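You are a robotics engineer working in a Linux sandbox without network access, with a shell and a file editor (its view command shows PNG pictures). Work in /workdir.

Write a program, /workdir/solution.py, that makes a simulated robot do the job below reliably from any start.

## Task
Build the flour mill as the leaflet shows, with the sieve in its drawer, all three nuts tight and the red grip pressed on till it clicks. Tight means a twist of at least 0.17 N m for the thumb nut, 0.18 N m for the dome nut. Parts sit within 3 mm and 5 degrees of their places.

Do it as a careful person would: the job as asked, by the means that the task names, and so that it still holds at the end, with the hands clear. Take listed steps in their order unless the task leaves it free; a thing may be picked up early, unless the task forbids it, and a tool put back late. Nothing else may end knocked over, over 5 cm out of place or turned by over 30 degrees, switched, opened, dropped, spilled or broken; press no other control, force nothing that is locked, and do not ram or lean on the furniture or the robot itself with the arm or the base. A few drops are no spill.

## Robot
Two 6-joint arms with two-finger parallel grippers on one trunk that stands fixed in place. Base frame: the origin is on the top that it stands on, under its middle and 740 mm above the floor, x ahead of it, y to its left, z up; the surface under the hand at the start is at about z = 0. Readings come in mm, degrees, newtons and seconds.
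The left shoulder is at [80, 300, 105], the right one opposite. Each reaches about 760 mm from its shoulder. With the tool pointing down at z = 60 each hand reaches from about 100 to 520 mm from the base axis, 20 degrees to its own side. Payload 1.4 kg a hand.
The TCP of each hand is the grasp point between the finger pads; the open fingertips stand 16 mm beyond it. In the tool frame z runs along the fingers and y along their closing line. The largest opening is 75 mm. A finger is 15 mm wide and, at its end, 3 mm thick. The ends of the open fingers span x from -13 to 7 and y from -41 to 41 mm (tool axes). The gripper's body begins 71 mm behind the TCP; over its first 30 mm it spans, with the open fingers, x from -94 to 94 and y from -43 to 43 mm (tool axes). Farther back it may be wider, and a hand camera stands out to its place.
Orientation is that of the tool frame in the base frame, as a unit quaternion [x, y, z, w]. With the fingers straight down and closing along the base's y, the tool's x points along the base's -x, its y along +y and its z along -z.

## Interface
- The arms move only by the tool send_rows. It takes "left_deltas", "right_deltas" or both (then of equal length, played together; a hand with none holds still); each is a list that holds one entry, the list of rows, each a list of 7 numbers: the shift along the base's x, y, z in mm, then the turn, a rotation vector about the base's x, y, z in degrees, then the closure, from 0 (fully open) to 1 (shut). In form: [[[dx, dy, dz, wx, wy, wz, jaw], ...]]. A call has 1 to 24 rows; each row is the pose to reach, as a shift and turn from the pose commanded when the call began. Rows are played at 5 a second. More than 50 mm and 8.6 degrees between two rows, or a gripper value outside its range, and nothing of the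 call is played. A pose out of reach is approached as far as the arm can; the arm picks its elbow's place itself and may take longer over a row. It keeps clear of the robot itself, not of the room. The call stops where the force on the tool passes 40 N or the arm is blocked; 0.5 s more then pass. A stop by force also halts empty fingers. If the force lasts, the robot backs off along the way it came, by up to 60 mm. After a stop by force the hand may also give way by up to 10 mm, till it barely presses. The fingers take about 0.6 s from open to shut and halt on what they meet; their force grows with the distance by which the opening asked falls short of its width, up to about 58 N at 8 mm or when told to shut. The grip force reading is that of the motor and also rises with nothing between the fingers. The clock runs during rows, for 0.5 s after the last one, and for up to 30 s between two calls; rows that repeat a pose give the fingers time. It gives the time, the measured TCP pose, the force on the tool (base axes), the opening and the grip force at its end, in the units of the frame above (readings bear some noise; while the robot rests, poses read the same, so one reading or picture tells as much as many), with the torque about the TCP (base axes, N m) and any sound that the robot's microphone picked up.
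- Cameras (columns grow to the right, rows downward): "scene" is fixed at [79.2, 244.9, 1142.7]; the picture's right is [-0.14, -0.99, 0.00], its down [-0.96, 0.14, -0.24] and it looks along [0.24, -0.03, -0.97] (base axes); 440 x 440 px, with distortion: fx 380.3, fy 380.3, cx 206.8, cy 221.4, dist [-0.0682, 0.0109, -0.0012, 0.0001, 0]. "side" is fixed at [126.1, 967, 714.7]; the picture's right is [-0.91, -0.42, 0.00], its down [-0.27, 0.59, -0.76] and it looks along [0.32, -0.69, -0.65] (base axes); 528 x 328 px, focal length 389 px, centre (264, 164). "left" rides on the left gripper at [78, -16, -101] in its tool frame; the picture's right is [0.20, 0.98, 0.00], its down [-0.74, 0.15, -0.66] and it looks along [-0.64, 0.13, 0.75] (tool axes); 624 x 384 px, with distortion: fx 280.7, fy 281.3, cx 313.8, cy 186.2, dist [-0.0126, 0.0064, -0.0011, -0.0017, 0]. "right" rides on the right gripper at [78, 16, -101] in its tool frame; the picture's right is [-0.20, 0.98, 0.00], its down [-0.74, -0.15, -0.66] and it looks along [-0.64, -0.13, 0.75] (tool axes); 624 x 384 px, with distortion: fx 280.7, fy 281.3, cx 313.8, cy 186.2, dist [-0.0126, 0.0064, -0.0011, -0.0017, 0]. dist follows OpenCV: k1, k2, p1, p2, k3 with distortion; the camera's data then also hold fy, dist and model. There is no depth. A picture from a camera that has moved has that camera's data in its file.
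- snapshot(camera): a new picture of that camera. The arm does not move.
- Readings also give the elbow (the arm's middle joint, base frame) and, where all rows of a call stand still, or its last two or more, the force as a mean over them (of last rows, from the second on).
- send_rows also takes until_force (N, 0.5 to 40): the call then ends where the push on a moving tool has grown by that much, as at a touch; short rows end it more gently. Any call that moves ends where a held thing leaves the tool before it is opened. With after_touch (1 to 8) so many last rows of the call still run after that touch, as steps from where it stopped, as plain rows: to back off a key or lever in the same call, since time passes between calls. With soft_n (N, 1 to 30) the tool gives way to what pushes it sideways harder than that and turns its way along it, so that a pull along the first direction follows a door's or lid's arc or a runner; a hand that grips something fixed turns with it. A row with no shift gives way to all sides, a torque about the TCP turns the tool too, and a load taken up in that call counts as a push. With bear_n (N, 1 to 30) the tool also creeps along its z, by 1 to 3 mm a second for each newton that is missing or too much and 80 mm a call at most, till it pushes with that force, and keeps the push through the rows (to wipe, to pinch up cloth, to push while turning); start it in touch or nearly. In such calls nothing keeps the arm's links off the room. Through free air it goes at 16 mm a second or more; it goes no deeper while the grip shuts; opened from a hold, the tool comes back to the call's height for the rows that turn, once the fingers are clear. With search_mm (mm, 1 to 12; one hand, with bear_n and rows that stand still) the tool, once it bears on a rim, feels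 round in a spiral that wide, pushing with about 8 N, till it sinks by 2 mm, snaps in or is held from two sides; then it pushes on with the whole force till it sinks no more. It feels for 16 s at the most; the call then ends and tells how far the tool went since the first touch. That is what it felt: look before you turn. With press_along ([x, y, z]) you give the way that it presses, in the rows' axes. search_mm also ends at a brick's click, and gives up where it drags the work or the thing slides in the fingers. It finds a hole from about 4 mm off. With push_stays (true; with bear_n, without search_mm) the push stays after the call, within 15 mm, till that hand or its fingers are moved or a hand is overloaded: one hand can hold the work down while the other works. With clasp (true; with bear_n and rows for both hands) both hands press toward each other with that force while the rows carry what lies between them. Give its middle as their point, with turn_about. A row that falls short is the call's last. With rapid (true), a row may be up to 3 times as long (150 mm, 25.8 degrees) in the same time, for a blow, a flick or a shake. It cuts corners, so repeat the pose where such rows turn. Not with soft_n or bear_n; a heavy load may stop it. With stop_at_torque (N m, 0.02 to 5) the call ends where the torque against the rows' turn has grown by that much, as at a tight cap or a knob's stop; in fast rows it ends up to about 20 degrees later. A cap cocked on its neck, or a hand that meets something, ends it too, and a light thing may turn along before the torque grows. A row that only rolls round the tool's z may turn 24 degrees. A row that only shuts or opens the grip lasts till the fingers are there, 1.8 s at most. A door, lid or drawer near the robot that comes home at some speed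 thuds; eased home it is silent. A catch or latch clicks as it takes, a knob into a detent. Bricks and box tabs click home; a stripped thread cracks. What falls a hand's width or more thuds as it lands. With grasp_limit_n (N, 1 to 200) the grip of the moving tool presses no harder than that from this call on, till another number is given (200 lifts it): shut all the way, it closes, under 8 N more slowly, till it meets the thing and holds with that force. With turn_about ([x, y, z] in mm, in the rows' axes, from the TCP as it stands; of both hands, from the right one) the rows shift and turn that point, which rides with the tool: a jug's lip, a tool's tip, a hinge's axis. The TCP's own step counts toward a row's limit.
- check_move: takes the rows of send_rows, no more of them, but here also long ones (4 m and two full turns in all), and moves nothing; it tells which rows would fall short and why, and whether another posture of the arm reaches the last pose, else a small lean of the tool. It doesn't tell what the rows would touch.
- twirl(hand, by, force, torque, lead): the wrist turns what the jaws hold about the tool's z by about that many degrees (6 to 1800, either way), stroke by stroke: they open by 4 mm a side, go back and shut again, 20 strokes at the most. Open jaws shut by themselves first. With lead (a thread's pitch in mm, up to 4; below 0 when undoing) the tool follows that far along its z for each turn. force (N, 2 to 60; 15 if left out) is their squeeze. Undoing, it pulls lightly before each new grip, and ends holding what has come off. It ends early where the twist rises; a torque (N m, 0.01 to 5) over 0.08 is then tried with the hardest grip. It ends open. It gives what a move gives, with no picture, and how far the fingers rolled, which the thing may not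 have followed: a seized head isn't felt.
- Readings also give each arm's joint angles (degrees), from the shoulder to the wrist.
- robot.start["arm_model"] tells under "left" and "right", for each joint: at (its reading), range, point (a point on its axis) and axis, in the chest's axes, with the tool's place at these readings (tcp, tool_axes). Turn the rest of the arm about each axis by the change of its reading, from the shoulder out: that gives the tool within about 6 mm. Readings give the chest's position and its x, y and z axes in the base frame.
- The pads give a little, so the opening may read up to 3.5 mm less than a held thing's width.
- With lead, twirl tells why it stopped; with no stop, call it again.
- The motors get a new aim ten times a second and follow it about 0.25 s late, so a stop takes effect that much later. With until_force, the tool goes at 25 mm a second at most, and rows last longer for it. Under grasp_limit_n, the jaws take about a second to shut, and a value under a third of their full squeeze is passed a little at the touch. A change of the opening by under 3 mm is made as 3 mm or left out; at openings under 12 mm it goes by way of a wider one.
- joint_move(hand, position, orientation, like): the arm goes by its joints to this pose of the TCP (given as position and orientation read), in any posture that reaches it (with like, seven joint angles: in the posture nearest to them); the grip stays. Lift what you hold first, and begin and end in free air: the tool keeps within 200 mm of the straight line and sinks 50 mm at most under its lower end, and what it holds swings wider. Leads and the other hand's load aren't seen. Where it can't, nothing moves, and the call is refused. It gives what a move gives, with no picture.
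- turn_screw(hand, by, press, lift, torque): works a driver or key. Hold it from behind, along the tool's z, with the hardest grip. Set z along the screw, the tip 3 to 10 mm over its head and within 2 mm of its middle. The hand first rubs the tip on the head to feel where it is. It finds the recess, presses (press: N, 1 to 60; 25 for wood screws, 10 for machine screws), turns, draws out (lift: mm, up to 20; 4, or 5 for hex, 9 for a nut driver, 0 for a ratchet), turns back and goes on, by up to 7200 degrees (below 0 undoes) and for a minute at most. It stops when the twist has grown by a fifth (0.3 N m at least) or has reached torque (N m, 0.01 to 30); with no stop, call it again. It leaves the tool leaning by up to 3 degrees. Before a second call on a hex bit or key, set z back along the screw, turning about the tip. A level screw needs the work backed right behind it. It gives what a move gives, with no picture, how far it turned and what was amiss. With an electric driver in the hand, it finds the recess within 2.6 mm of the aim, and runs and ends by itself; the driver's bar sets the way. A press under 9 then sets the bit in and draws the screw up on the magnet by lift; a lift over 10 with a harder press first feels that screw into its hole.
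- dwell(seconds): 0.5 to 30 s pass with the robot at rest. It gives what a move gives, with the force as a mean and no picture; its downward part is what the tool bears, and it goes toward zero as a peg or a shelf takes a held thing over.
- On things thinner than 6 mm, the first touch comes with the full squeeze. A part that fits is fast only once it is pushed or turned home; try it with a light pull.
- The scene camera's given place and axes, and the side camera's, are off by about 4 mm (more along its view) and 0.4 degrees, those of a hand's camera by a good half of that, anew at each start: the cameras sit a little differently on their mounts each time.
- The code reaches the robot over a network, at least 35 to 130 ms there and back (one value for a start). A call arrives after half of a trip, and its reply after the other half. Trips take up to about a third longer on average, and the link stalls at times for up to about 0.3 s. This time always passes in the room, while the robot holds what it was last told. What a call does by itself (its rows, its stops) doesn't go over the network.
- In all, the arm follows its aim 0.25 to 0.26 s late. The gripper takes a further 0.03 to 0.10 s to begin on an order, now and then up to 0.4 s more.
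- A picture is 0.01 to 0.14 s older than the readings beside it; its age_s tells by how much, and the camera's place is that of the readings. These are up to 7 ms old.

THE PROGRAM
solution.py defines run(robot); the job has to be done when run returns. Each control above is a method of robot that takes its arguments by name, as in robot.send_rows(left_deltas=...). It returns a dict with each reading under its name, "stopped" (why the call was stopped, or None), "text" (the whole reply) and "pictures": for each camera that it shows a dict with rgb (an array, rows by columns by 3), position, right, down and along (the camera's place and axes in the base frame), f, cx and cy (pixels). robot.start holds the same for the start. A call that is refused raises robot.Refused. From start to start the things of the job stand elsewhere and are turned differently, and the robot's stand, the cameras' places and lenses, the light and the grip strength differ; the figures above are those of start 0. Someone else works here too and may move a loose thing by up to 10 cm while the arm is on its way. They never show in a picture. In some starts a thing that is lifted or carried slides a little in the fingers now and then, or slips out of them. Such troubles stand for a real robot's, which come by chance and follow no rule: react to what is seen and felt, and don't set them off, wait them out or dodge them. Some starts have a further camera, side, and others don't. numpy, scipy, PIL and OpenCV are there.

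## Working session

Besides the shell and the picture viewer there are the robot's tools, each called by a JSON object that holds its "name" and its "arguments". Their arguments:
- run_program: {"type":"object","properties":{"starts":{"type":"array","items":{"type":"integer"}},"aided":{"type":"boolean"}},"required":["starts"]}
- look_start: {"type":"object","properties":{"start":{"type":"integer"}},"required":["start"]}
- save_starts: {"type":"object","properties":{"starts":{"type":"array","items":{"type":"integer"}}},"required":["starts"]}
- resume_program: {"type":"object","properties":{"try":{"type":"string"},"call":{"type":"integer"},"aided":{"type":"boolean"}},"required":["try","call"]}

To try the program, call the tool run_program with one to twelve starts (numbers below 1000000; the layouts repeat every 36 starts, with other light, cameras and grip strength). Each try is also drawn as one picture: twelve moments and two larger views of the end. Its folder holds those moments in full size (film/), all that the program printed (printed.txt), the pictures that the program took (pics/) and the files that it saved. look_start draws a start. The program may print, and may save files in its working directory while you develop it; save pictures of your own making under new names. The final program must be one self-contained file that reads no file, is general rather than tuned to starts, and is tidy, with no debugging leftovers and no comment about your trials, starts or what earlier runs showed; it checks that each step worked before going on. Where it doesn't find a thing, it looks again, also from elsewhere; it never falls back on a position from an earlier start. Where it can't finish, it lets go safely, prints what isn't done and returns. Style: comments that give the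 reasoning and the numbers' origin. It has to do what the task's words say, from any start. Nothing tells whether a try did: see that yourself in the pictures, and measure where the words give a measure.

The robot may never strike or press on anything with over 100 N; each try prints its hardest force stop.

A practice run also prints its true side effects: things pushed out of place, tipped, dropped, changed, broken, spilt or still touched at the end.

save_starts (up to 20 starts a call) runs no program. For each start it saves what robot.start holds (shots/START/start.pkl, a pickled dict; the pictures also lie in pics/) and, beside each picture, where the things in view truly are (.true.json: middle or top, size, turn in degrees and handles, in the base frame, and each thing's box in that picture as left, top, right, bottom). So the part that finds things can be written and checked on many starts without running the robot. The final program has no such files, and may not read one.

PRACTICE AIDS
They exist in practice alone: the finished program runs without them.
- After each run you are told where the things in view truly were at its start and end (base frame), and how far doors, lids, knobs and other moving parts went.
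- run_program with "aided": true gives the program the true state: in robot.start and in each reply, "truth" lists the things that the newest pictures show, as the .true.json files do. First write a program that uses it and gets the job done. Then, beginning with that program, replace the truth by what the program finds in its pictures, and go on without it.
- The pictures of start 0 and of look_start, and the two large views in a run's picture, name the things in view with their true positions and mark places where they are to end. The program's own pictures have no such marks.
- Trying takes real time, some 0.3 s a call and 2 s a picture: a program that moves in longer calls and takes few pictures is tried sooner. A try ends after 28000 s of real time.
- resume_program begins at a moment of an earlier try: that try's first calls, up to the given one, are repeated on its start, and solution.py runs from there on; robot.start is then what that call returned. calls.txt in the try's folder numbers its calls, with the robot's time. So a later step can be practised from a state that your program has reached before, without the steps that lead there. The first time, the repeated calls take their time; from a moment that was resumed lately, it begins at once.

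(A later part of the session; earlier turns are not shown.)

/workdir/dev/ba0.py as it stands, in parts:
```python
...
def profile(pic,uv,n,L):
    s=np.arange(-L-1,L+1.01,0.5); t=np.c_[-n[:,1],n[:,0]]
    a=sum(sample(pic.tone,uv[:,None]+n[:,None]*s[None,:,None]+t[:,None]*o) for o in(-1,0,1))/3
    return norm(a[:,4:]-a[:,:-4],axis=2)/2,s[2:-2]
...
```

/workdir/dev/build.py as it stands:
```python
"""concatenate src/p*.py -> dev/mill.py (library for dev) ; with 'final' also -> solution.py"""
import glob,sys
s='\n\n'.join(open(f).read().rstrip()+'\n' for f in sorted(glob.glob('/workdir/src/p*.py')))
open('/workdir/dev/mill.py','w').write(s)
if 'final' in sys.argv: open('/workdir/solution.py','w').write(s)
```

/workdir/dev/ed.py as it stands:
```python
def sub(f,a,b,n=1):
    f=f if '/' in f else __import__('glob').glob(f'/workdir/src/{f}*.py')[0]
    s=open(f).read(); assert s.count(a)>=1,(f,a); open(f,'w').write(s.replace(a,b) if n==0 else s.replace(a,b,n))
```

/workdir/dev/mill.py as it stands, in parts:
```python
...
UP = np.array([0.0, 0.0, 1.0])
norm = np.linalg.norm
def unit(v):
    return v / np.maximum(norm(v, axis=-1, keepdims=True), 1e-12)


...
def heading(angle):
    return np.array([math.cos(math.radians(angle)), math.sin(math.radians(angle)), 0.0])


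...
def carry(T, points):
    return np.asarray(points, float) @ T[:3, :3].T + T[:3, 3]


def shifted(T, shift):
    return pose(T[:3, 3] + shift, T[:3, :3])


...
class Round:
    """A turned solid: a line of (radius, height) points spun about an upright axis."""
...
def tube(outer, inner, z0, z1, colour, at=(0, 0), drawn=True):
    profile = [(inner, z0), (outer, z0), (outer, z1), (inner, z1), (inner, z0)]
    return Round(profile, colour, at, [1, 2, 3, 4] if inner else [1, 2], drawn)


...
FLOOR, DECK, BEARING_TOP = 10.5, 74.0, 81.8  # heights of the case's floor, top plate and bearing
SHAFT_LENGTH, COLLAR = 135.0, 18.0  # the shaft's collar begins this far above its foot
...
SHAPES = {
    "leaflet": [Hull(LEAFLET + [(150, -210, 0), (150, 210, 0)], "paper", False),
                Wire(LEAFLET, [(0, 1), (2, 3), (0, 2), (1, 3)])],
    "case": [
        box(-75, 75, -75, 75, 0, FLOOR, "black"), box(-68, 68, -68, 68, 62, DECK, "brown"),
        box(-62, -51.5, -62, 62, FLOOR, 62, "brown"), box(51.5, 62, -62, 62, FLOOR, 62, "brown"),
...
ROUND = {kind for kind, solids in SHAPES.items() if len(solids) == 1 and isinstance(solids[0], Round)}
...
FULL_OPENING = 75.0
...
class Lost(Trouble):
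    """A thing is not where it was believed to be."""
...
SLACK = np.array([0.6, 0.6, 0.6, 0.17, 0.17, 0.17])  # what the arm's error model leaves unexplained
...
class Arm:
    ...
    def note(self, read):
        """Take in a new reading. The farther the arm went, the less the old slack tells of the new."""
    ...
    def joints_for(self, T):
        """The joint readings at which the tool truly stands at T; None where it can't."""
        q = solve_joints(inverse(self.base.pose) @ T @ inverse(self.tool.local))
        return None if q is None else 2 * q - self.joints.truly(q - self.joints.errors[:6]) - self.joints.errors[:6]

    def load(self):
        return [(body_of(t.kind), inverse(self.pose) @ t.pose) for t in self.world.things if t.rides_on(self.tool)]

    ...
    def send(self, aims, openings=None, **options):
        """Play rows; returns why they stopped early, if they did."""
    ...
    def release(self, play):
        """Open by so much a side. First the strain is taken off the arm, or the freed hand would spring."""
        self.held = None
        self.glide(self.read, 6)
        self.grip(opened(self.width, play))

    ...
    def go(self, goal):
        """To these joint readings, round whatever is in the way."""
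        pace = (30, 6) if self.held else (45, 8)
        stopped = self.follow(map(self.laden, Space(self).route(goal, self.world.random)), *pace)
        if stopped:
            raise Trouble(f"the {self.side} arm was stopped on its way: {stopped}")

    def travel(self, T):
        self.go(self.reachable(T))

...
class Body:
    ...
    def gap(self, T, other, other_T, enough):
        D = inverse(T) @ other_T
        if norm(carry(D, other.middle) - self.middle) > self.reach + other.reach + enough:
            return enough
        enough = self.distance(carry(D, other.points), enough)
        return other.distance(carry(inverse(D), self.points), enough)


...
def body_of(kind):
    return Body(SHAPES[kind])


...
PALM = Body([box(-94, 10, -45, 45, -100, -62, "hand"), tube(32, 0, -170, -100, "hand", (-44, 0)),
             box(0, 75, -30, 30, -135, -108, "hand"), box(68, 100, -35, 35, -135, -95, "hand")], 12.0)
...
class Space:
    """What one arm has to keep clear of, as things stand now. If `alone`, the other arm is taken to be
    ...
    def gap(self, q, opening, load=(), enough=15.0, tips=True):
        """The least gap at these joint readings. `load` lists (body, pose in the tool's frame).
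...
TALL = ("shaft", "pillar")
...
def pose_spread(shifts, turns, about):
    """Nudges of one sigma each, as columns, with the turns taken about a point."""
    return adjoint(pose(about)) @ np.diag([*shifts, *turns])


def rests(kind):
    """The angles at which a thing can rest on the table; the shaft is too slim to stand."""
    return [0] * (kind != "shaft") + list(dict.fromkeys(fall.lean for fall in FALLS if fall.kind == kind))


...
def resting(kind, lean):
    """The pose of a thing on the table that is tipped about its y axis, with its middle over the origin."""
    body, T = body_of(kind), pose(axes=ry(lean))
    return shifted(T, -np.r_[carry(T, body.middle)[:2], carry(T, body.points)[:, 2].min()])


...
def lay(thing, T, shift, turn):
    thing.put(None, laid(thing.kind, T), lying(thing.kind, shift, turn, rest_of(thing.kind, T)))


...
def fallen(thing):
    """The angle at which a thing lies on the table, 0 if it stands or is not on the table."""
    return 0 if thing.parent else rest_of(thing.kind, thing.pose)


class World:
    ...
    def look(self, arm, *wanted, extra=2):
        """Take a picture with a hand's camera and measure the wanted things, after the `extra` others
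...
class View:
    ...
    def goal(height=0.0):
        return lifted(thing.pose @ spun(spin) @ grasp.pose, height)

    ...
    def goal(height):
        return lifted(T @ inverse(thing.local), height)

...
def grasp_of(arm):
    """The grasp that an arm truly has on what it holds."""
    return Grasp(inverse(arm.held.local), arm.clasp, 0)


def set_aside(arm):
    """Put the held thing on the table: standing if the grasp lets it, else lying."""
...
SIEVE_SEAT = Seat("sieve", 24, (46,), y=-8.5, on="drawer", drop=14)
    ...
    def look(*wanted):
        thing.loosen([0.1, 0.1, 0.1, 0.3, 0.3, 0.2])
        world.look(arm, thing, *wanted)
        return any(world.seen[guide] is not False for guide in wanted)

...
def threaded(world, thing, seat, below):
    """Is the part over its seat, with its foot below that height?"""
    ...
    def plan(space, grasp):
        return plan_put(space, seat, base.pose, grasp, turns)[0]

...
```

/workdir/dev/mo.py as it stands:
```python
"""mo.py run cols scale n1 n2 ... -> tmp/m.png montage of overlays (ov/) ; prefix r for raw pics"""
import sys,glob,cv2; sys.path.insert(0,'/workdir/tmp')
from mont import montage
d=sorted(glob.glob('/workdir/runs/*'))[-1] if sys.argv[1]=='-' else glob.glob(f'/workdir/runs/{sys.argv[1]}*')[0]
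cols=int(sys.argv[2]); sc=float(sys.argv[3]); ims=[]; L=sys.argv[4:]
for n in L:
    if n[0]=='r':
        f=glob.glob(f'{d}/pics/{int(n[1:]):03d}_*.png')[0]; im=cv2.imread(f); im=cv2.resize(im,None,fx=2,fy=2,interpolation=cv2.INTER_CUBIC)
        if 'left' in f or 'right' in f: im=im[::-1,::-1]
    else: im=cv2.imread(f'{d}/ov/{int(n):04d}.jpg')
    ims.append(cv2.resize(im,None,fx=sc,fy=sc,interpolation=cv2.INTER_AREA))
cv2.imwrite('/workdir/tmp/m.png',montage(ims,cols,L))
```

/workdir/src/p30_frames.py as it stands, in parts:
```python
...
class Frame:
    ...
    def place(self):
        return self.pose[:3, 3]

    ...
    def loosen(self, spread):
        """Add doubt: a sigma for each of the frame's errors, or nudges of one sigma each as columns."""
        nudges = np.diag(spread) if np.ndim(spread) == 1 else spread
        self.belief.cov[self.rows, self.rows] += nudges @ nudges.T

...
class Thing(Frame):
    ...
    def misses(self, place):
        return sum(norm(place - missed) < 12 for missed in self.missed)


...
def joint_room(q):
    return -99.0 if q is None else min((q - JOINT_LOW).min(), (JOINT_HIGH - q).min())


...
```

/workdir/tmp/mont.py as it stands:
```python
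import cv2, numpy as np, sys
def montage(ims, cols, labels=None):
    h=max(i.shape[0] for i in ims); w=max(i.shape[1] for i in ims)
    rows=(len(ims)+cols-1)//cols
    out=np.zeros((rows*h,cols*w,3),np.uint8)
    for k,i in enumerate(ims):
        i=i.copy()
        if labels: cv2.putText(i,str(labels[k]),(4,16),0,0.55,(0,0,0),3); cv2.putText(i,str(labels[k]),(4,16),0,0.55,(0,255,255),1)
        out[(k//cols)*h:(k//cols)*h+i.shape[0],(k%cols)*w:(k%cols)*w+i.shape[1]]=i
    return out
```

```bash
cd /workdir; for s in 30 31; do python3 dev/short.py runs/050_start$s/log.txt | awk '/=== 2 /,/=== 3 /' | grep -B12 -A4 "TROUBLE" | cut -c1-170; echo; done; grep -n "def misses" -A5 src/*.py; cat src/p64_survey.py
```

```text
70 L case n469 e.60 f.71 s21 d16.2 | rack n148 e.60 f.50 s1 d0.3 | pillar n72 e.84 f.37 s0 d0.2
 * site 5.3 [384.6 69.9] -55 to [384.6 69.9] -80 []
71 l1 d 0,0,0 got -0.1,-0.2,0.1 z174 w75.0 F-1,1,-1  
72 l10 d -10,8.1,-19 r27/27 got -11,5.8,-21 z153 w75.0 F2,0,1  
73 L case n731 e.63 f.62 s3 d1.4 | rack n139 e.67 f.48 s1 d0.6 | pillar n80 e.83 f.52 s0 d0.2
74 l5 d 0.6,0.9,-35 got 0.3,0.1,-36 z117 w75.0 F0,-1,0 until_force:14 
75 L case n894 e.63 f.66 s3 d1.0 | rack n141 e.71 f.48 s0 d0.2
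76 l3 d 0.2,0.5,-15 got -0.2,0.9,-15 z102 w75.0 F1,-1,0 until_force:14 
77 L case n961 e.62 f.62 s3 d0.8 | rack n135 e.73 f.44 s1 d0.3
78 l2 d 3.9,2.6,-8.9 got 1.2,0.6,-1.3 z101 w74.9 F2,-3,6  
79 l1 d 0,0,0 r0/3 got 11,0.2,-1.2 z100 w19.0c F1,-1,2  
80 l1 d 0,0,0 r0/3 got -6.1,4,-3.9 z96 w74.9 F0,0,0  
 * TROUBLE the case is not between the fingers
 in fit_drawer make_site shift_case shut_on | truth: case at [396.0, 76.0, 85.0] y-50.0 t0
81 l2 d -1.3,0.3,1.4 got -1,-0.8,0 z96 w74.9 F0,0,-1  
82 l1 d 0,0,0 got 0,0,-0.1 z96 w74.9 F1,-1,0  
83 l4 d -1,-0.3,45 got -1.9,1.8,43 z139 w74.9 F2,-2,1  
--
101 l11 d 5.8,-5.6,0 r29/24 got -3.5,4.7,2.4 z98 w68.5c F-1,-1,-7  
102 L case BAD n871 e.27 f.69 s9 d3.4 | rack n104 e.55 f.40 s5 d2.4 | pillar n76 e.86 f.55 s0 d0.2
 * case [14.3 -10.8 -0] -5 -24
103 l4 d 13,-13,0 r5/6 got 3.2,0.7,0.5 z98 w68.5c F-6,3,-7  
104 L case BAD n890 e.20 f.62 s7 d4.3 | rack n104 e.50 f.40 s1 d0.9 | pillar n41 e.85 f.43 s1 d0.5
 * case [15.2 -16.4 -0] 0 -24
105 l4 d 15,-16,0 r0/10 got 21,-43,25 z123 w6.1c F-2,-2,-1  STOP4 stopped in row 4 (left hand): the held thing left the tool; the commanded pose is now the measured one
106 l2 d 0,0,0 got 0.2,0.1,-0.2 z122 w6.1c F-2,-1,0  
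107 l1 d 0,0,0 got 1.6,0.6,-0.9 z122 w75.0 F1,-2,1  
108 L case BAD n899 e.13 f.19 s10 d10.6 | rack n77 e.63 f.38 s10 d2.6 | pillar n64 e.85 f.41 s1 d0.4
109 l5 d 1.9,1.2,59 got 1.6,1.4,61 z183 w75.0 F-2,1,-2  
110 L case BAD n541 e.22 f.29 s7 d7.2 | rack n88 e.68 f.51 s2 d1.4 | pillar n69 e.89 f.36 s0 d0.2
 * TROUBLE the case is not where it was
 in fit_drawer make_site shift_case | truth: case at [395.0, 83.0, 85.0] y-66.0 t0
111 l2 d 1.5,1,1.4 got 1.2,1,1.3 z184 w75.0 F-3,2,-1  
112 l1 d 0,0,0 got 0,0,0 z184 w75.0 F-2,1,-2  
114 l15 d -232,38,46 r62/62 got -230,37,45 z229 w75.0 F1,0,2  

86 l5 d 21,-5.2,0 r9/13 got 5.9,0.9,-0.1 z100 w68.5c F-4,3,-6  
87 L case BAD n893 e.25 f.64 s17 d6.9 | rack n113 e.88 f.35 s7 d3.1 | shaft n44 e.74 s1 d0.4
 * case [22.2 -4.4 -0] 4 -24
88 l4 d 22,-1.6,0 r4/4 got 14,-6.5,0.8 z101 w68.5c F-7,1,-6  
89 L case BAD n888 e.24 f.62 s12 d6.9
 * case [9.8 3.9 -0] 1 -24
90 l3 d 9.7,4.5,0 r1/11 got 44,-16,26 z126 w5.9c F-1,-1,0  STOP3 stopped in row 3 (left hand): the held thing left the tool; the commanded pose is now the measured one
91 l2 d 0,0,0 got 0.1,-0.6,-0.5 z126 w6.0c F-1,-3,0  
92 l1 d 0,0,0 got -0.1,1.3,-0.1 z126 w75.0 F-1,-1,-1  
93 L case BAD n743 e.13 f.40 s12 d12.2
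94 l5 d -0.4,1.2,59 got -1,1.4,59 z185 w75.0 F0,0,1  
95 L case BAD n545 e.12 f.29 s5 d6.4 | shaft n81 e.73 s0 d0.6
 * TROUBLE the case is not where it was
 in fit_drawer make_site shift_case | truth: case at [402.0, 280.0, 85.0] y-23.0 t0
96 l2 d -0.6,0.7,-0.3 got 0,0.1,0 z185 w75.0 F-2,0,-2  
97 l1 d 0,0,0 got 0,0,0 z185 w75.0 F-1,0,-1  
98 l4 d -0.5,0.5,44 got -0.7,0.8,44 z229 w75.0 F-2,0,-2  

src/p30_frames.py:93:    def misses(self, place):
src/p30_frames.py-94-        return sum(norm(place - missed) < 12 for missed in self.missed)
src/p30_frames.py-95-
src/p30_frames.py-96-
src/p30_frames.py-97-# The arm's geometry, reduced from robot.start["arm_model"]: a yaw joint, three pitch joints, a wrist
src/p30_frames.py-98-# yaw and a roll. Joint angles here are zero with the upper arm upright.
# ----------------------------------------------------------------------------
# Looking over the table.
# ----------------------------------------------------------------------------

# Azimuth and roll of the lookouts. Between them they see each place from two sides or more.
LOOKOUTS = {"right": ((65, 0), (55, -70), (0, 20), (-60, 100)),
            "left": ((-65, 0), (-45, 100), (-10, 0), (50, 0), (62, -100))}


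def look_round(world, arm, lookouts):
    """Views from those of the lookouts that the arm can get to."""
    views = []
    for azimuth, roll in lookouts:
        with contextlib.suppress(Trouble):
            arm.go(lookout(azimuth, roll))
            views.append(View(world, arm))
    return views


def tour(world, turn=0):
    """Views from all lookouts, or from others that lie so many degrees aside, and from above."""
    views = []
    for side, lookouts in LOOKOUTS.items():
        arm = world.arms[side]
        views += look_round(world, arm, [(azimuth + turn, roll * (1 - abs(turn) / 40) - 2 * turn)
                                         for azimuth, roll in lookouts])
        arm.park()
    return views + [View(world)]


def rise(arm):
    """From the start pose straight up to above everything, leaning out just as far as that needs."""
    x, y, _ = arm.read[:3, 3]
    arm.follow([solve_joints(inverse(arm.origin) @ pose((x, y, z), ry(-lean) @ FINGERS_DOWN))
                for z, lean in ((135, 2), (170, 9), (205, 16), (232, 22))] + [lookout(0, 0)])


def make_out(world, views):
    """Find all things in pictures whose cameras may be degrees off. The scene camera is off least, so
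    the large things that it shows come first and set the other cameras right."""
    things = [thing for thing in world.things if thing.kind not in TALL]
    if not any(thing.known for thing in things):
        locate(world, views[-1:], [thing for thing in things if thing.kind in LANDMARKS])
    learn_from(world, views, world.things)
    locate(world, views, things)
    learn_from(world, views, world.things)


def survey(world):
    for side, arm in world.arms.items():
        world.set_mount(arm, Picture(world.robot.start["pictures"][side]))
        rise(arm)
    views = []
    for turn in (0, 20, -20):
        views += tour(world, turn)
        make_out(world, views)
        if all(thing.known for thing in world.things):
            break
    missing = [thing.kind for thing in world.things if not thing.known and thing.kind != "leaflet"]
    if missing:
        raise Trouble("not found: " + ", ".join(missing))
    find_clutter(world, views)
    kit = np.vstack([carry(t.pose, body_of(t.kind).points)[:, :2] for t in world.things if t.kind != "leaflet"])
    world.field = ConvexHull(kit).equations
    world.table_end[1, 3] = max(world.table_end[1, 3], kit[:, 1].max() + 20)


def close_views(world, thing):
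    """Views from two sides, near enough to tell which way up and which way round a thing lies."""
    body, views = body_of(thing.kind), []
    top = carry(thing.pose, body.middle) * (1, 1, 0) + UP * min(2 * body.reach, 75)
    for arm in sorted(world.arms.values(), key=lambda a: abs(norm((top - a.origin[:3, 3])[:2]) - 330)):
        for side in (-1, 1):
            for height, back, lean, turn in ((25, 0, 15, 55), (60, 0, 25, 40), (110, 0, 35, 22), (25, 60, 40, 15),
                                             (25, 110, 40, 15), (60, 170, 40, 15)):
                yaw = arm.radial(top) + side * turn
                q = arm.joints_for(leaning(top + UP * height - heading(yaw) * back, yaw, lean))
                if joint_room(q) > 2 and Space(arm, alone=True).gap(q, arm.width, arm.load()) > 12:
                    world.other(arm).park()
                    arm.go(q)
                    views.append(View(world, arm))
                    break
        if views:
            break
    return views


def search(world, thing):
    """Look for a lost thing on the table: first round where it was, then everywhere."""
    last, rack = thing.place, world.the("rack")
    for kind, y in RACKED:
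        if kind == thing.kind and not thing.known and norm(carry(inverse(rack.pose), last)[:2] - (0, y)) < 10:
            in_rack(thing, rack, y)  # it may have slid back into its hole
            thing.known = True
    arm = min(world.arms.values(), key=lambda a: norm(a.origin[:2, 3] - last[:2]))
    nearest = min(world.arms.values(), key=lambda a: norm(a.pose[:2, 3] - last[:2]))
    views = [View(world, nearest)]
    world.other(arm).park()
    azimuth = float(np.clip(arm.radial(last), -75, 75))
    for turn in (None, 0, 20):
        if turn is None:
            views += look_round(world, arm, [(azimuth - 15, 55), (azimuth + 15, -55)]) + [View(world)]
        else:
            views = views + tour(world, turn)
        if learn_from(world, views[-10:], world.things)[thing] > 1:
            if thing.misses(last) < 2:
                world.note("found", thing.kind, "where it was")
                return True
            views += close_views(world, thing)  # it shows there, yet it keeps being missed
        locate(world, views, [thing], any_way_up=True)
        if thing.known and thing.kind in {"crank", *(fall.kind for fall in FALLS)}:
            views += close_views(world, thing)
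            learn_from(world, views[-2:], [t for t in world.things if t is not thing])
            locate(world, views, [thing], any_way_up=True)
        if thing.known:
            learn_from(world, views, [thing])
            world.note("found", thing.kind, thing.place, "moved", round(norm(thing.place[:2] - last[:2])), "lean", fallen(thing))
            return True
    return False
```

```bash
cd /workdir; export PYTHONPATH=$PYTHONPATH:/workdir/tmp:/workdir/dev:/workdir/src OMP_NUM_THREADS=1; python3 dev/short.py runs/050_start31/log.txt | awk '/=== 2 /,/=== 3 /' | grep -B45 "TROUBLE" | head -36| cut -c1-150; echo;  python3 dev/short.py runs/050_start30/log.txt | awk '/=== 2 /,/=== 3 /' | head -62 | cut -c1-150; python dev/mo.py 050_start31 3 0.42 77 79 81 83 85 87
```

```text
59 l2 d 0.3,0.8,-9.6 got 0.5,0.1,-8.5 z96 w75.0 F0,-1,0  
60 l2 d -0.2,1.2,-0.9 got 0.3,1,-0.9 z95 w75.0 F0,-1,0  
61 l1 d 0,0,0 got -0.5,0.7,0 z95 w68.5c F1,-1,1  
62 l4 d 0,0,26 r0/2 got -0.1,-0.2,2.7 z98 w68.5c F-2,0,-15  
 * case [3 0 -0] -138 12
63 l12 d 1.5,1.5,0 r33/29 got 3.3,4.6,1.6 z100 w68.5c F4,0,-9  
64 L case n609 e.66 f.77 s14 d5.8 | bridge n174 e.84 f.71 s2 d1.7
 * case [-2.4 -2 -0] -108 12
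65 l12 d -0.5,4.3,0 r32/33 got -12,5.2,0.7 z100 w68.5c F1,-2,-7  
66 L case WIDE n603 e.54 f.78 s1 d5.6
 * case [11.3 -4.1 -0] -76 12
67 l12 d 3.8,-3.5,0 r32/33 got 16,9.8,15 z116 w0.4c F0,1,0  STOP12 stopped in row 12 (left hand): the held thing left the tool; the commanded pose is 
68 l2 d 0,0,0 got 0.1,-0.2,0.1 z116 w0.4c F0,1,0  
69 l1 d 0,0,0 got -1.2,-2.7,-0.1 z116 w75.0 F0,0,0  
70 L case BAD n605 e.34 f.66 s24 d20.0
71 l6 d -1.3,-2.6,60 got -2.3,-1.6,61 z176 w75.0 F-2,0,-1  
72 L case n450 e.71 f.68 s22 d19.9 | rack n93 e.80 f.34 s3 d1.4 | pillar n32 e.88 f.63 s0 d0.2
 * site 5.4 [394.6 282] 1 to [394.6 282] -34 []
73 l1 d 0,0,0 got 0.1,-0.1,0.1 z176 w75.0 F-1,0,-1  
74 l11 d -19,-6.8,-17 r38/37 got -19,-8.4,-19 z158 w75.0 F2,0,2  
75 L case n744 e.71 f.69 s1 d0.6
76 l5 d -0.2,0.5,-35 got -0.7,0,-35 z123 w75.0 F1,0,0 until_force:14 
77 L case n907 e.71 f.74 s1 d0.5
78 l3 d -0.1,0.4,-15 got 0.3,0.9,-14 z109 w75.0 F1,-1,1 until_force:14 
79 L case n975 e.69 f.74 s5 d0.9
80 l2 d 1.4,4.1,-11 got 1,3.9,-9.8 z99 w75.0 F1,-1,1  
81 l2 d 0.5,0.1,-0.9 got 0.4,-0.6,-0.3 z99 w75.0 F0,0,1  
82 l1 d 0,0,0 got 0,0.8,-0.1 z99 w69.7c F-1,-1,1  
83 l4 d 0,0,26 r0/3 got -3.3,-1.3,1.4 z100 w69.7c F-1,1,-13  
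 * case [7.9 1.8 -0] -36 -24
84 l12 d 9.2,0.5,0 r31/27 got -5.6,5.8,0 z100 w69.7c F-4,-2,-8  
85 L case BAD n925 e.56 f.76 s41 d9.3
 * case [20.7 -1.8 -0] -9 -24
86 l5 d 21,-5.2,0 r9/13 got 5.9,0.9,-0.1 z100 w68.5c F-4,3,-6  
87 L case BAD n893 e.25 f.64 s17 d6.9 | rack n113 e.88 f.35 s7 d3.1 | shaft n44 e.74 s1 d0.4
 * case [22.2 -4.4 -0] 4 -24

=== 2 the drawer
 * site 6.9 [385.6 62.5] -1 to [385.6 62.5] -81 []
50 l1 d 0,0,0 got 0,0.1,1.2 z98 w75.0 F-1,1,-1  
51 l21 d 144,-52,54 r97/97 got 146,-53,56 z154 w75.0 F0,0,-1  
52 L case n708 e.65 f.72 s2 d1.1
53 l5 d 0,-0.1,-34 got -0.2,-0.6,-37 z117 w75.0 F2,-2,0 until_force:14 
54 L case n880 e.67 f.70 s2 d0.7
55 l3 d 0,-0.1,-15 got -0.4,0.3,-16 z101 w75.0 F2,-1,0 until_force:14 
56 L case n960 e.65 f.74 s0 d0.2
57 l2 d 0.4,0.1,-8.1 got 0.5,-0.3,-6.8 z94 w75.0 F1,0,0  
58 l2 d 0,0.5,-1.4 got 0.5,0.7,-1 z93 w75.0 F0,0,2  
59 l1 d 0,0,0 got -0.1,0.5,-0.1 z93 w69.8c F0,-1,1  
60 l4 d 0,0,26 r0/2 got -1.3,-1.5,2.3 z96 w69.8c F-2,2,-11  
 * case [4.5 0.3 -0] -81 -24
61 l12 d 2.7,-0.7,0 r33/30 got 0.4,3.8,2.5 z98 w68.5c F2,-2,-8  
62 L case WIDE n807 e.47 f.65 s5 d9.9 | rack n169 e.77 f.38 s3 d2.2 | pillar n92 e.70 f.54 s1 d1.0
 * case [-3.4 -2.7 0] -65 -10
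63 l12 d -1.6,0.7,0 r32/31 got -2.1,8.7,0.5 z99 w68.5c F0,-1,-7  
64 L case n800 e.62 f.71 s3 d2.3 | rack n129 e.68 f.47 s5 d2.0 | pillar n86 e.84 f.59 s0 d0.2
 * case [0.5 -8.8 -0] -35 -10
65 l12 d -2.6,-7,0 r32/21 got 10,-9,14 z112 w0.0c F-3,2,0  STOP7 stopped in row 7 (left hand): the held thing left the tool; the commanded pose is now
66 l2 d 0,0,0 got 0,0,0.3 z113 w0.0c F0,0,0  
67 l1 d 0,0,0 got -1,-0.1,-0.5 z112 w75.0 F0,0,0  
68 L case BAD n664 e.38 f.65 s20 d16.0 | rack n98 e.57 f.40 s0 d0.4 | pillar n60 e.88 f.45 s0 d0.4
69 l5 d -1,0.4,60 got -2.3,1.5,62 z174 w75.0 F-2,2,-1  
70 L case n469 e.60 f.71 s21 d16.2 | rack n148 e.60 f.50 s1 d0.3 | pillar n72 e.84 f.37 s0 d0.2
 * site 5.3 [384.6 69.9] -55 to [384.6 69.9] -80 []
71 l1 d 0,0,0 got -0.1,-0.2,0.1 z174 w75.0 F-1,1,-1  
72 l10 d -10,8.1,-19 r27/27 got -11,5.8,-21 z153 w75.0 F2,0,1  
73 L case n731 e.63 f.62 s3 d1.4 | rack n139 e.67 f.48 s1 d0.6 | pillar n80 e.83 f.52 s0 d0.2
74 l5 d 0.6,0.9,-35 got 0.3,0.1,-36 z117 w75.0 F0,-1,0 until_force:14 
75 L case n894 e.63 f.66 s3 d1.0 | rack n141 e.71 f.48 s0 d0.2
76 l3 d 0.2,0.5,-15 got -0.2,0.9,-15 z102 w75.0 F1,-1,0 until_force:14 
77 L case n961 e.62 f.62 s3 d0.8 | rack n135 e.73 f.44 s1 d0.3
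78 l2 d 3.9,2.6,-8.9 got 1.2,0.6,-1.3 z101 w74.9 F2,-3,6  
79 l1 d 0,0,0 r0/3 got 11,0.2,-1.2 z100 w19.0c F1,-1,2  
80 l1 d 0,0,0 r0/3 got -6.1,4,-3.9 z96 w74.9 F0,0,0  
 * TROUBLE the case is not between the fingers
 in fit_drawer make_site shift_case shut_on | truth: case at [396.0, 76.0, 85.0] y-50.0 t0
81 l2 d -1.3,0.3,1.4 got -1,-0.8,0 z96 w74.9 F0,0,-1  
82 l1 d 0,0,0 got 0,0,-0.1 z96 w74.9 F1,-1,0  
83 l4 d -1,-0.3,45 got -1.9,1.8,43 z139 w74.9 F2,-2,1  
85 l15 d -195,5.9,88 r37/36 got -196,2.9,92 z230 w74.9 F0,0,2  
87 l17 d 115,163,0 r81/81 got 115,163,-0.8 z229 w74.9 F0,-1,1  
 * took case 3.01 0
 * found case [392.6 70.2 -0] moved 7 lean 0
 * site 5.4 [392.6 70.2] -51 to [392.6 70.2] -80 []
90 l1 d 0,0,0 got -0.1,0.2,-0.1 z229 w74.9 F0,-1,0  
91 l16 d 85,-172,-76 r51/51 got 86,-171,-76 z153 w74.9 F1,0,1  
92 L case n728 e.63 f.61 s1 d1.1 | rack n110 e.74 f.50 s0 d0.6 | pillar n82 e.82 f.53 s0 d0.2
93 l5 d -0.6,-1.2,-35 got -0.5,-0.9,-36 z118 w74.9 F1,0,2 until_force:14 
94 L case n887 e.64 f.65 s0 d0.3 | rack n123 e.78 f.49 s0 d0.3
95 l3 d -0.2,-0.2,-15 got -0.5,-0.4,-14 z103 w74.9 F1,1,0 until_force:14 
96 L case n962 e.60 f.72 s0 d0.3 | rack n143 e.76 f.46 s0 d0.3
97 l2 d 3,1,-9.9 got 2.1,0.1,-6.6 z97 w74.9 F0,0,0  
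98 l2 d 1.1,1,-3.1 got 1.5,0.1,-2.4 z94 w74.9 F0,0,1  
99 l1 d 0,0,0 got 0.9,1.9,-0.6 z94 w69.8c F-1,-1,1  
100 l4 d 0,0,26 r0/2 got -2.2,1.2,1.5 z95 w69.8c F-3,2,-11  
 * case [5.2 -2.4 -0] -29 -24
101 l11 d 5.8,-5.6,0 r29/24 got -3.5,4.7,2.4 z98 w68.5c F-1,-1,-7  
102 L case BAD n871 e.27 f.69 s9 d3.4 | rack n104 e.55 f.40 s5 d2.4 | pillar n76 e.86 f.55 s0 d0.2
 * case [14.3 -10.8 -0] -5 -24[ WARN:0@0.047] global loadsave.cpp:275 findDecoder imread_('/workdir/runs/050_start31/ov/0081.jpg'): can't open/read file: check file path/integrity
Traceback (most recent call last):
  File "/workdir/dev/mo.py", line 11, in <module>
    ims.append(cv2.resize(im,None,fx=sc,fy=sc,interpolation=cv2.INTER_AREA))
               ~~~~~~~~~~^^^^^^^^^^^^^^^^^^^^^^^^^^^^^^^^^^^^^^^^^^^^^^^^^^
cv2.error: OpenCV(4.12.0) /io/opencv/modules/imgproc/src/resize.cpp:4208: error: (-215:Assertion failed) !ssize.empty() in function 'resize'
```

View /workdir/tmp/m.png

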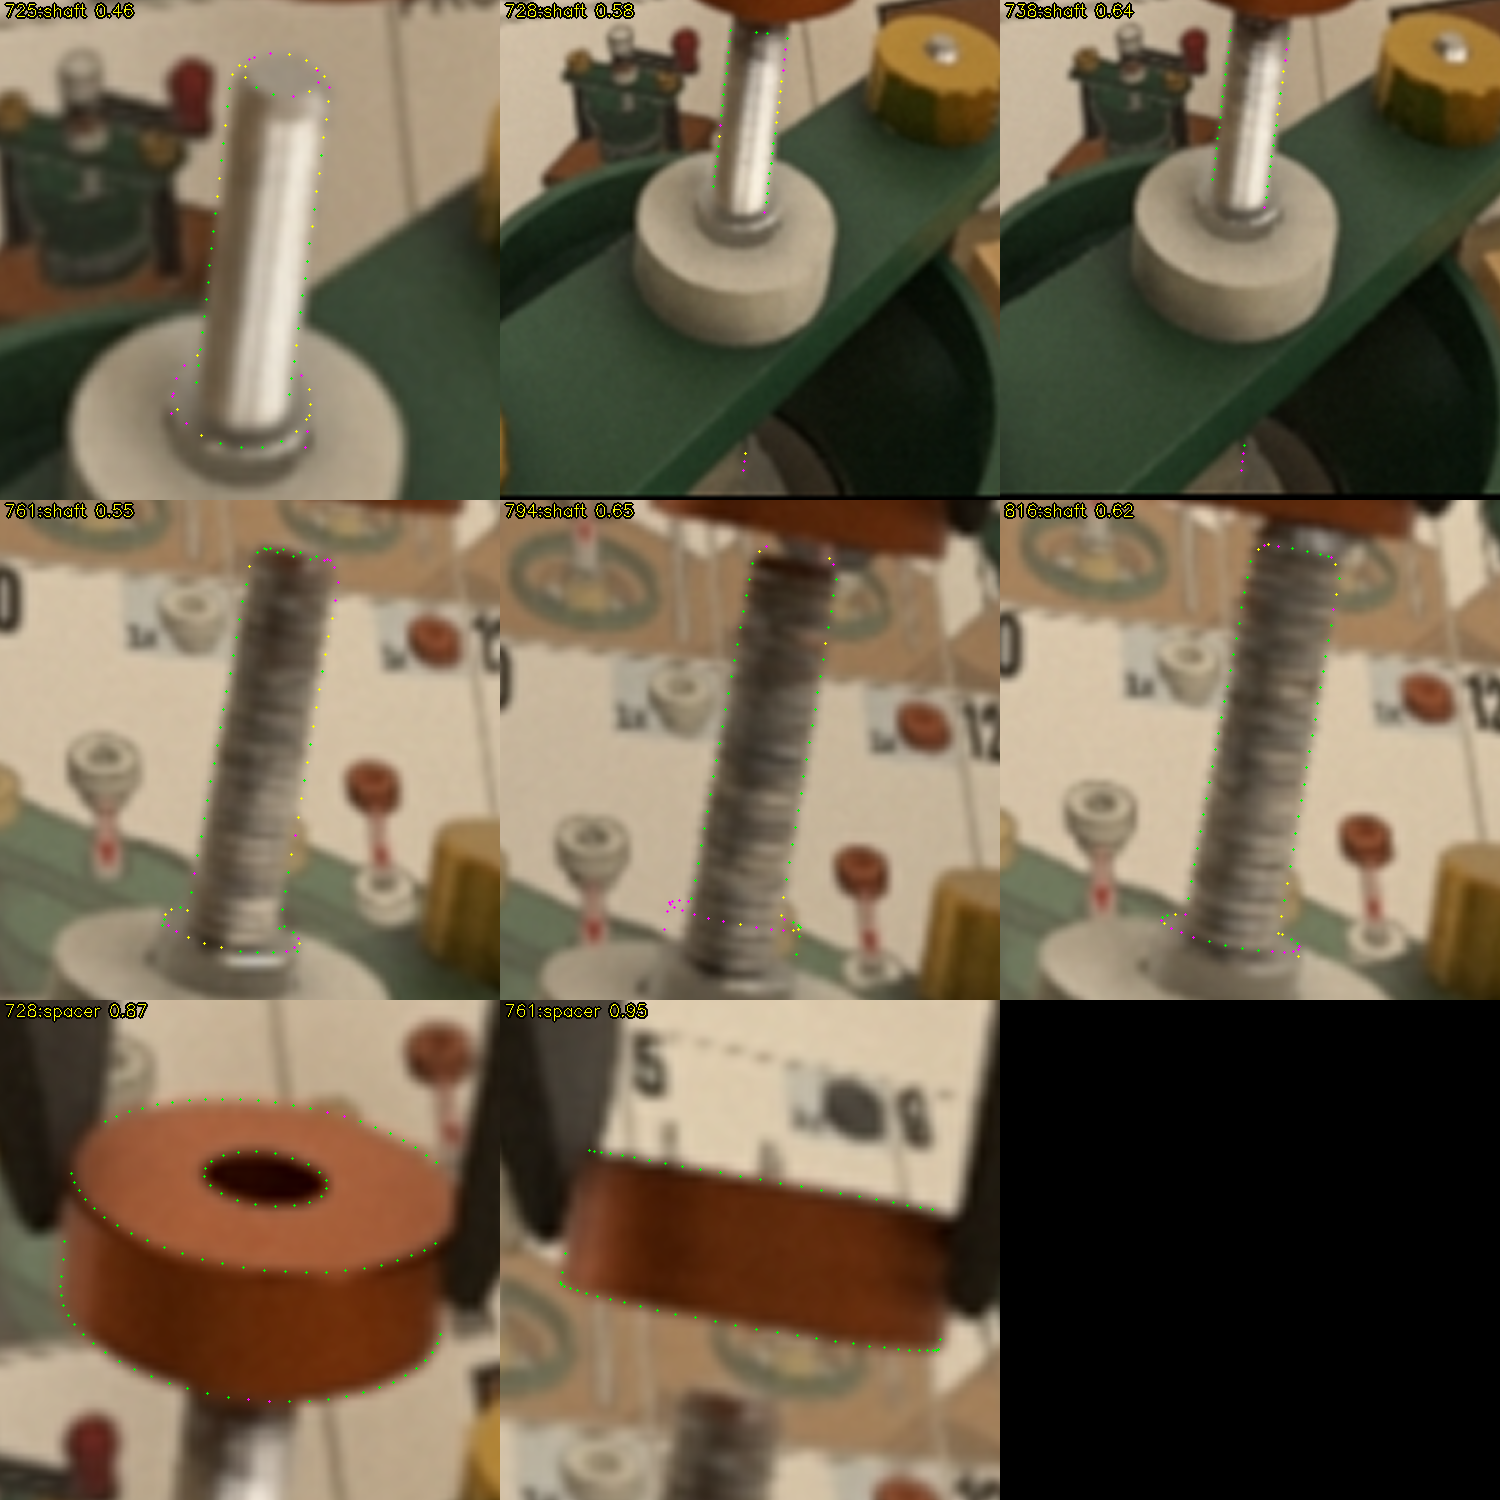

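```bash
cd /workdir; export PYTHONPATH=$PYTHONPATH:/workdir/tmp:/workdir/dev:/workdir/src OMP_NUM_THREADS=1
cp -r src old/src_1740
for d in runs/049_start* runs/050_start*; do echo "$d: $(python3 dev/short.py $d/log.txt | awk '/=== 2 /,/=== 3 /' | grep -E "^ \* (case|site)|held thing left|L case (WIDE )?BAD" | sed -E 's/^ \* site.*/|/; s/^ \* case \[.*\] (.*) (.*)/\1:\2/; s/.*held thing.*/SLIP/; s/.*BAD.*/B/' | tr '\n' ' ')"; done | cut -c6-200
python - <<'E'
from ed import sub
# A: profiles
sub('p20','''    "shaft": [Round([(0, 0), (5, 0), (5, COLLAR), (9, COLLAR), (9, 22), (5.9, 22), (5.9, 103), (4, 103),
                     (4, 134), (3, SHAFT_LENGTH), (0, SHAFT_LENGTH)], "steel", rims=[4, 6, 9])],
    "cone": [Round([(6, 0), (17.9, 0), (17.9, 10.5), (10.9, 26), (6, 26), (6, 0)], "cream", rims=[1, 3, 4])],
    "ring": [Round([(20.3, 0), (29.8, 0), (29.8, 28), (23.9, 28), (20.3, 0)], "grey", rims=[0, 1, 2, 3])],
    "hopper": [Round([(30.3, 0), (33, 0), (33, 11.5), (43.8, 34), (43.8, 46), (40.5, 46), (40.5, 35), (23, 9),
                      (23, 6), (30.3, 6), (30.3, 0)], "green", rims=[1, 4, 5])],
    "pillar": [tube(8.7, 3.2, 0, 72, "black")],''','''    "shaft": [Round([(0, 0), (5, 0), (5, COLLAR), (9, COLLAR), (9, 22), (5.95, 22), (5.95, 103), (3.9, 103),
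                     (3.9, 134), (3, SHAFT_LENGTH), (0, SHAFT_LENGTH)], "steel", rims=[4, 6, 9])],
    "cone": [Round([(6.05, 0), (17.75, 0), (17.75, 10.4), (10.8, 25.95), (6.05, 25.95), (6.05, 0)], "cream",
                   rims=[1, 3, 4])],
    "ring": [Round([(20.3, 0), (29.8, 0), (29.8, 27.8), (24, 27.8), (20.3, 0)], "grey", rims=[0, 1, 2, 3])],
    "hopper": [Round([(30.3, 0), (33.4, 0), (33.4, 11.3), (43.9, 33.4), (43.9, 46.1), (40.7, 46.1), (40.7, 35),
                      (23, 9), (23, 6), (30.3, 6), (30.3, 0)], "green", rims=[1, 4, 5])],
    "pillar": [tube(8.8, 3.2, 0, 71.8, "black")],''')
sub('p20','''    "thumb nut": [tube(12.1, 3.2, 0, 12, "brass")],
    "bush": [Round([(5.9, 0), (8.3, 0), (8.3, 9), (14, 9), (14, 18), (5.9, 18), (5.9, 0)], "white",
                   rims=[1, 3, 4, 5])],
    "spacer": [tube(12.9, 4.1, 0, 9, "copper")],''','''    "thumb nut": [tube(11.9, 3.1, 0, 11.75, "brass")],
    "bush": [Round([(6.05, 0), (8.5, 0), (8.5, 8.9), (14.1, 8.9), (14.1, 18), (6.05, 18), (6.05, 0)], "white",
                   rims=[1, 3, 4, 5])],
    "spacer": [tube(12.7, 4.0, 0, 8.85, "copper")],''')
sub('p20','(0, 0), (12.9, 0), (12.9, 14.3), (12.5, 16.8), (9.5, 20.3), (5, 22.5), (0, 23)]','(0, 0), (12.75, 0), (12.75, 14.3), (12.5, 16.7), (9.4, 20.2), (5, 22.4), (0, 23)]')
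sub('p20','(0, 0), (11.3, 0), (10.6, 9), (15.8, 24.5), (15.8, 30), (10, 37), (0, 37)]','(0, 0), (11.55, 0), (10.7, 8.7), (15.8, 24.3), (15.8, 30.3), (10, 37.1), (0, 37.1)]')
# B: only the first wanted thing gets wide searches
sub('p60','thing, thing in wanted[:1] or thing in wanted and thing.parent)','thing, thing in wanted[:1])')
sub('p60','''        return found.good if found.good or found.count >= 40 or thing.kind in ROUND else None
''','''        undecided = found.count < 40 and thing.kind not in ROUND or found.edge > 0.55 and found.surprise < 36
        return True if found.good else None if undecided else False
''')
sub('p60','''            nudges += [np.r_[0, 0, 11, 13.5 * heading(angle)] for angle in (0, 90, 180, 270)]
''','''            nudges += [np.r_[0, 0, 11, 13.5 * heading(angle)] for angle in (0, 90, 180, 270)]
            nudges += [np.array([-7, 0, 0, 0, 31, 0]) * side + (0, 0, 1.5, 0, 0, 0) for side in (-1, 1)]
''')
sub('p60',"# it may hang on the drawer's rim by any of its sides","# it may hang on the drawer's rim by any side, with the other on a ledge or the floor")
# C, D
sub('p80','''def lower(arm, thing, seat, spin, release):''','''def peek(arm, over, base):
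    """The sieve hides the drawer when the hand is at that pose, so the drawer is measured from aside."""
    space, aside = Space(arm), unit((over @ arm.held.local - over)[:3, 3] * (1, 1, 0))
    for height, shift in itertools.product((0, 30, 65), (80, 55)):
        q = arm.joints_for(shifted(over, aside * shift + UP * height))
        if joint_room(q) > 2 and space.gap(q, arm.width, arm.load()) > 8:
            arm.go(q)
            if not arm.world.look(arm, base, extra=3) and not base.misses(base.place):
                raise Lost(base)
            return True
    return False


def lower(arm, thing, seat, spin, release):''')
sub('p80','''    def enter(gate):
        """A part that stands on the rim sinks by 2 or 3 mm too, as the fingers and the wrist give."""
        passed = max(gate - 6, (gate + end) / 2 - 0.5)
        for attempt in range(3):
            if threaded(world, thing, seat, passed):
                return True
''','''    def past(gate):
        """A part that stands on the rim sinks by 2 or 3 mm too, as the fingers and the wrist give."""
        return threaded(world, thing, seat, max(gate - 6, (gate + end) / 2 - 0.5))

    def enter(gate):
        for attempt in range(3):
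            if past(gate):
                return True
''')
sub('p80','''            if not threaded(world, thing, seat, passed):
                arm.send(''','''            if not past(gate):
                arm.send(''')
sub('p80','''        return threaded(world, thing, seat, passed)

''','''        return past(gate)

''')
sub('p80','''        arm.travel(goal(seat.gates[0] + 16, None))
        if not look(*guides):
            arm.tool.loosen(3 * SLACK)
            if not look(*guides):
                raise Lost(base)
''','''        measured = seat is SIEVE_SEAT and peek(arm, goal(seat.gates[0] + 16, None), base)
        arm.travel(goal(seat.gates[0] + 16, None))
        if not look(*guides) and not measured:
            arm.tool.loosen(3 * SLACK)
            if not look(*guides) and not base.misses(base.place):
                raise Lost(base)
''')
sub('p80','''        if norm((thing.pose - place(end, seat.gates[-1]))[:2, 3]) < (8 if thing.kind in ROUND else 4.5):
            return
''','''        off = norm((thing.pose - place(end, seat.gates[-1]))[:2, 3])
        if off < (8 if thing.kind in ROUND else 4.5) and (seat is not SIEVE_SEAT or past(seat.gates[-1])):
            return
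''')
# F
sub('p75','''    kind, lean = thing.kind, fallen(thing)
    foot, side = SHAPES[kind][0].profile[1, 0], rests(kind)[1]
    topples = math.degrees(math.atan2(foot, body_of(kind).middle[2]))
    ends = range(0, math.ceil(min(0.75 * topples, min(rests(kind)[1:]) / 2)), 8) if lean < 180 else (side, 100, 108)
''','''    kind, lean = thing.kind, fallen(thing)
    ends = safe_tips(kind) if lean < 180 else (rests(kind)[1], 100, 108)
''')
sub('p75','''def roll_over(world, thing):
    """Bring a part that has fallen a step nearer to standing. Near the table the hand can tip by 80
    degrees in all, so a part that is upside down goes onto its side first, and one that is let go within
    three quarters of the angle at which it would topple settles by itself."""
''','''def safe_tips(kind):
    """A round part that is let go within three quarters of the angle at which it would topple comes to stand."""
    topples = math.degrees(math.atan2(SHAPES[kind][0].profile[1, 0], body_of(kind).middle[2]))
    return range(0, math.ceil(min(0.75 * topples, min(rests(kind)[1:]) / 2)), 8)


def roll_over(world, thing):
    """Bring a part that has fallen a step nearer to standing. Near the table the hand can tip by 80
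    degrees in all, so a part that is upside down goes onto its side first."""
''')
sub('p75','''    for lean in [*rests(thing.kind), 0]:
        tool = resting(thing.kind, lean) @ grasp.pose
        if carry(tool, PALM.points)[:, 2].min() > 3 and tool[2, 2] < 0:
''','''    tips = safe_tips(thing.kind) if thing.kind in ROUND and thing.kind != "shaft" else ()
    for lean in [*(tip * side for tip in tips for side in (1, -1)), *rests(thing.kind), 0]:
        tool = resting(thing.kind, lean) @ grasp.pose
        if carry(tool, PALM.points)[:, 2].min() > 6 and tool[2, 2] < 0:
''')
sub('p75','''    if arm and plan(Space(arm, [thing]), grasp_of(arm)) < math.inf:
        return arm
    if arm:
        set_aside(arm)
''','''    if arm and world.attempt % 3 == 2 and thing.kind not in TALL:  # the fault may lie in how it is held
        with contextlib.suppress(Trouble):
            set_aside(arm)
    if arm and arm.held and plan(Space(arm, [thing]), grasp_of(arm)) < math.inf:
        return arm
    if arm and arm.held:
        set_aside(arm)
''')
sub('p60','''        self.leeway = 0.0  # by so many mm a plan may cut the usual gaps, once a step has failed with them
''','''        self.attempt = 0  # how often the present step has failed
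''')
sub('p60','''    def all(self, kind):''','''    @property
    def leeway(self):
        """By so many mm a plan may cut the usual gaps, once a step has failed with them."""
        return min(self.attempt, 3)

    def all(self, kind):''')
sub('p95','world.leeway = min(attempt, 3)','world.attempt = attempt')
# the case
sub('p90','''    halves the friction. It is turned in that sense till the fingers have slipped too far round."""
    world, case, level = arm.world, arm.held, arm.aim[2, 3]
''','''    halves the friction. It is turned in that sense till the fingers have slipped too far round, or
    toward their edges: if they slid off under this strain, the hand would spring away."""
    world, case, level = arm.world, arm.held, arm.aim[2, 3]
    first = carry(case.local, UP * BEARING_TOP)
''')
sub('p90','''        world.note("case", miss, round(turn), round(slip))
''','''        creep = norm(carry(case.local, UP * BEARING_TOP) - first)
        world.note("case", miss, round(creep, 1), round(turn), round(slip))
''')
sub('p90','or slip > 30 or not aims:','or slip > 30 or creep > 5 or not aims:')
sub('p90','''        case.loosen([1.5, 1.5, 1.5, 2, 2, 2 + min(abs(turn), 33) / 4])
        world.look(arm, case)
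''','''        case.loosen(pose_spread((3, 3, 1.5), (2, 2, 2 + min(abs(turn), 33) / 4), UP * BEARING_TOP))
        if not world.look(arm, case):
            break
''')
sub('p90','''    arm.release(FULL_OPENING)
    case.known = True
    lay(case, case.pose, 4, 5)
''','''    lay(case, case.pose, 6 if arm.held else 18, 8)
    case.known = True
    arm.release(FULL_OPENING)
''')
sub('p90','for _ in range(16):','for _ in range(24):')
E
python dev/build.py; sed -n '/^class Frame/,/^# The arm.s geometry/p' src/p30_frames.py
```

```text
049_start19: | 4:-24 3:-24 1:-24 | 1:-24 0:-24 0:-25 0:-24 0:-24 1:-24 | 
049_start20: | -20:-12 0:-11 1:-11 | 
049_start21: | -79:-12 -53:-10 -22:-10 -11:-11 -5:-11 1:-11 1:-11 | 
049_start22: | -53:24 -35:34 | -35:12 -7:12 -1:12 | 
049_start23: | -84:-12 -57:-10 -26:-10 -7:-12 -2:-10 1:-10 1:-10 2:-11 | 
049_start24: | -87:-24 B -60:-24 SLIP B B | -64:-24 -50:-10 -19:-10 -1:-10 0:-11 0:-10 1:-11 2:-11 | 
050_start25: 
050_start26: 
050_start27: | -69:-24 -43:-23 -38:-22 | -42:24 -19:30 | -19:12 -4:12 1:12 | 
050_start28: | | 
050_start29: | 116:12 88:12 56:12 24:12 1:12 -1:12 -1:12 | 
050_start30: | -81:-24 -65:-10 -35:-10 SLIP B | | -29:-24 B -5:-24 B 0:-24 SLIP B B | | 
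050_start31: | -138:12 -108:12 -76:12 SLIP B | -36:-24 B -9:-24 B 4:-24 B 1:-24 SLIP B B | -19:-24 -5:-23 0:-23 0:-23 -1:-23 | 
class Frame:
    """A pose that is fixed to its parent frame (None: the table) and known only roughly."""

    def __init__(self, belief, parent, local, spread):
        self.belief, self.parent, self.local = belief, parent, local
        self.rows = belief.add(self, spread)

    @property
    def pose(self):
        return self.parent.pose @ self.local if self.parent else self.local

    @property
    def place(self):
        return self.pose[:3, 3]

    def rides_on(self, frame):
        return self.parent is not None and (self.parent is frame or self.parent.rides_on(frame))

    def motion(self):
        """How all the errors move this frame (6 rows, as from `adjoint`)."""
        motion = self.parent.motion() if self.parent else np.zeros((6, len(self.belief.cov)))
        motion[:, self.rows] = self.own_motion()
        return motion

    def own_motion(self):
        return adjoint(self.pose)

    def correct(self, step):
        if step.any():
            self.local = nudged(self.local, step)

    def loosen(self, spread):
        """Add doubt: a sigma for each of the frame's errors, or nudges of one sigma each as columns."""
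        nudges = np.diag(spread) if np.ndim(spread) == 1 else spread
        self.belief.cov[self.rows, self.rows] += nudges @ nudges.T

    def put(self, parent, local, spread):
        """Forget what was known and start again from this pose."""
        self.parent, self.local = parent, local
        self.belief.cov[self.rows, :] = self.belief.cov[:, self.rows] = 0
        self.loosen(spread)

    def hand_to(self, parent):
        """From now on ride with another frame; what is known about the pose is kept."""
        T, cov = self.pose, self.belief.cov
        link = adjoint(inverse(T)) @ (self.motion() - (parent.motion() if parent else 0))
        shared = link @ cov
        cov[self.rows, :], cov[:, self.rows] = shared, shared.T
        cov[self.rows, self.rows] = shared @ link.T
        self.parent, self.local = parent, inverse(parent.pose) @ T if parent else T


class Thing(Frame):
    def __init__(self, belief, kind):
        super().__init__(belief, None, np.eye(4), np.zeros(6))
        self.kind, self.solids = kind, SHAPES.get(kind, [])
        self.known, self.missed = False, []  # the places where it was looked for in vain
        self.turns = 0.0  # how far it has been screwed on

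    def misses(self, place):
        return sum(norm(place - missed) < 12 for missed in self.missed)


# The arm's geometry, reduced from robot.start["arm_model"]: a yaw joint, three pitch joints, a wrist
```

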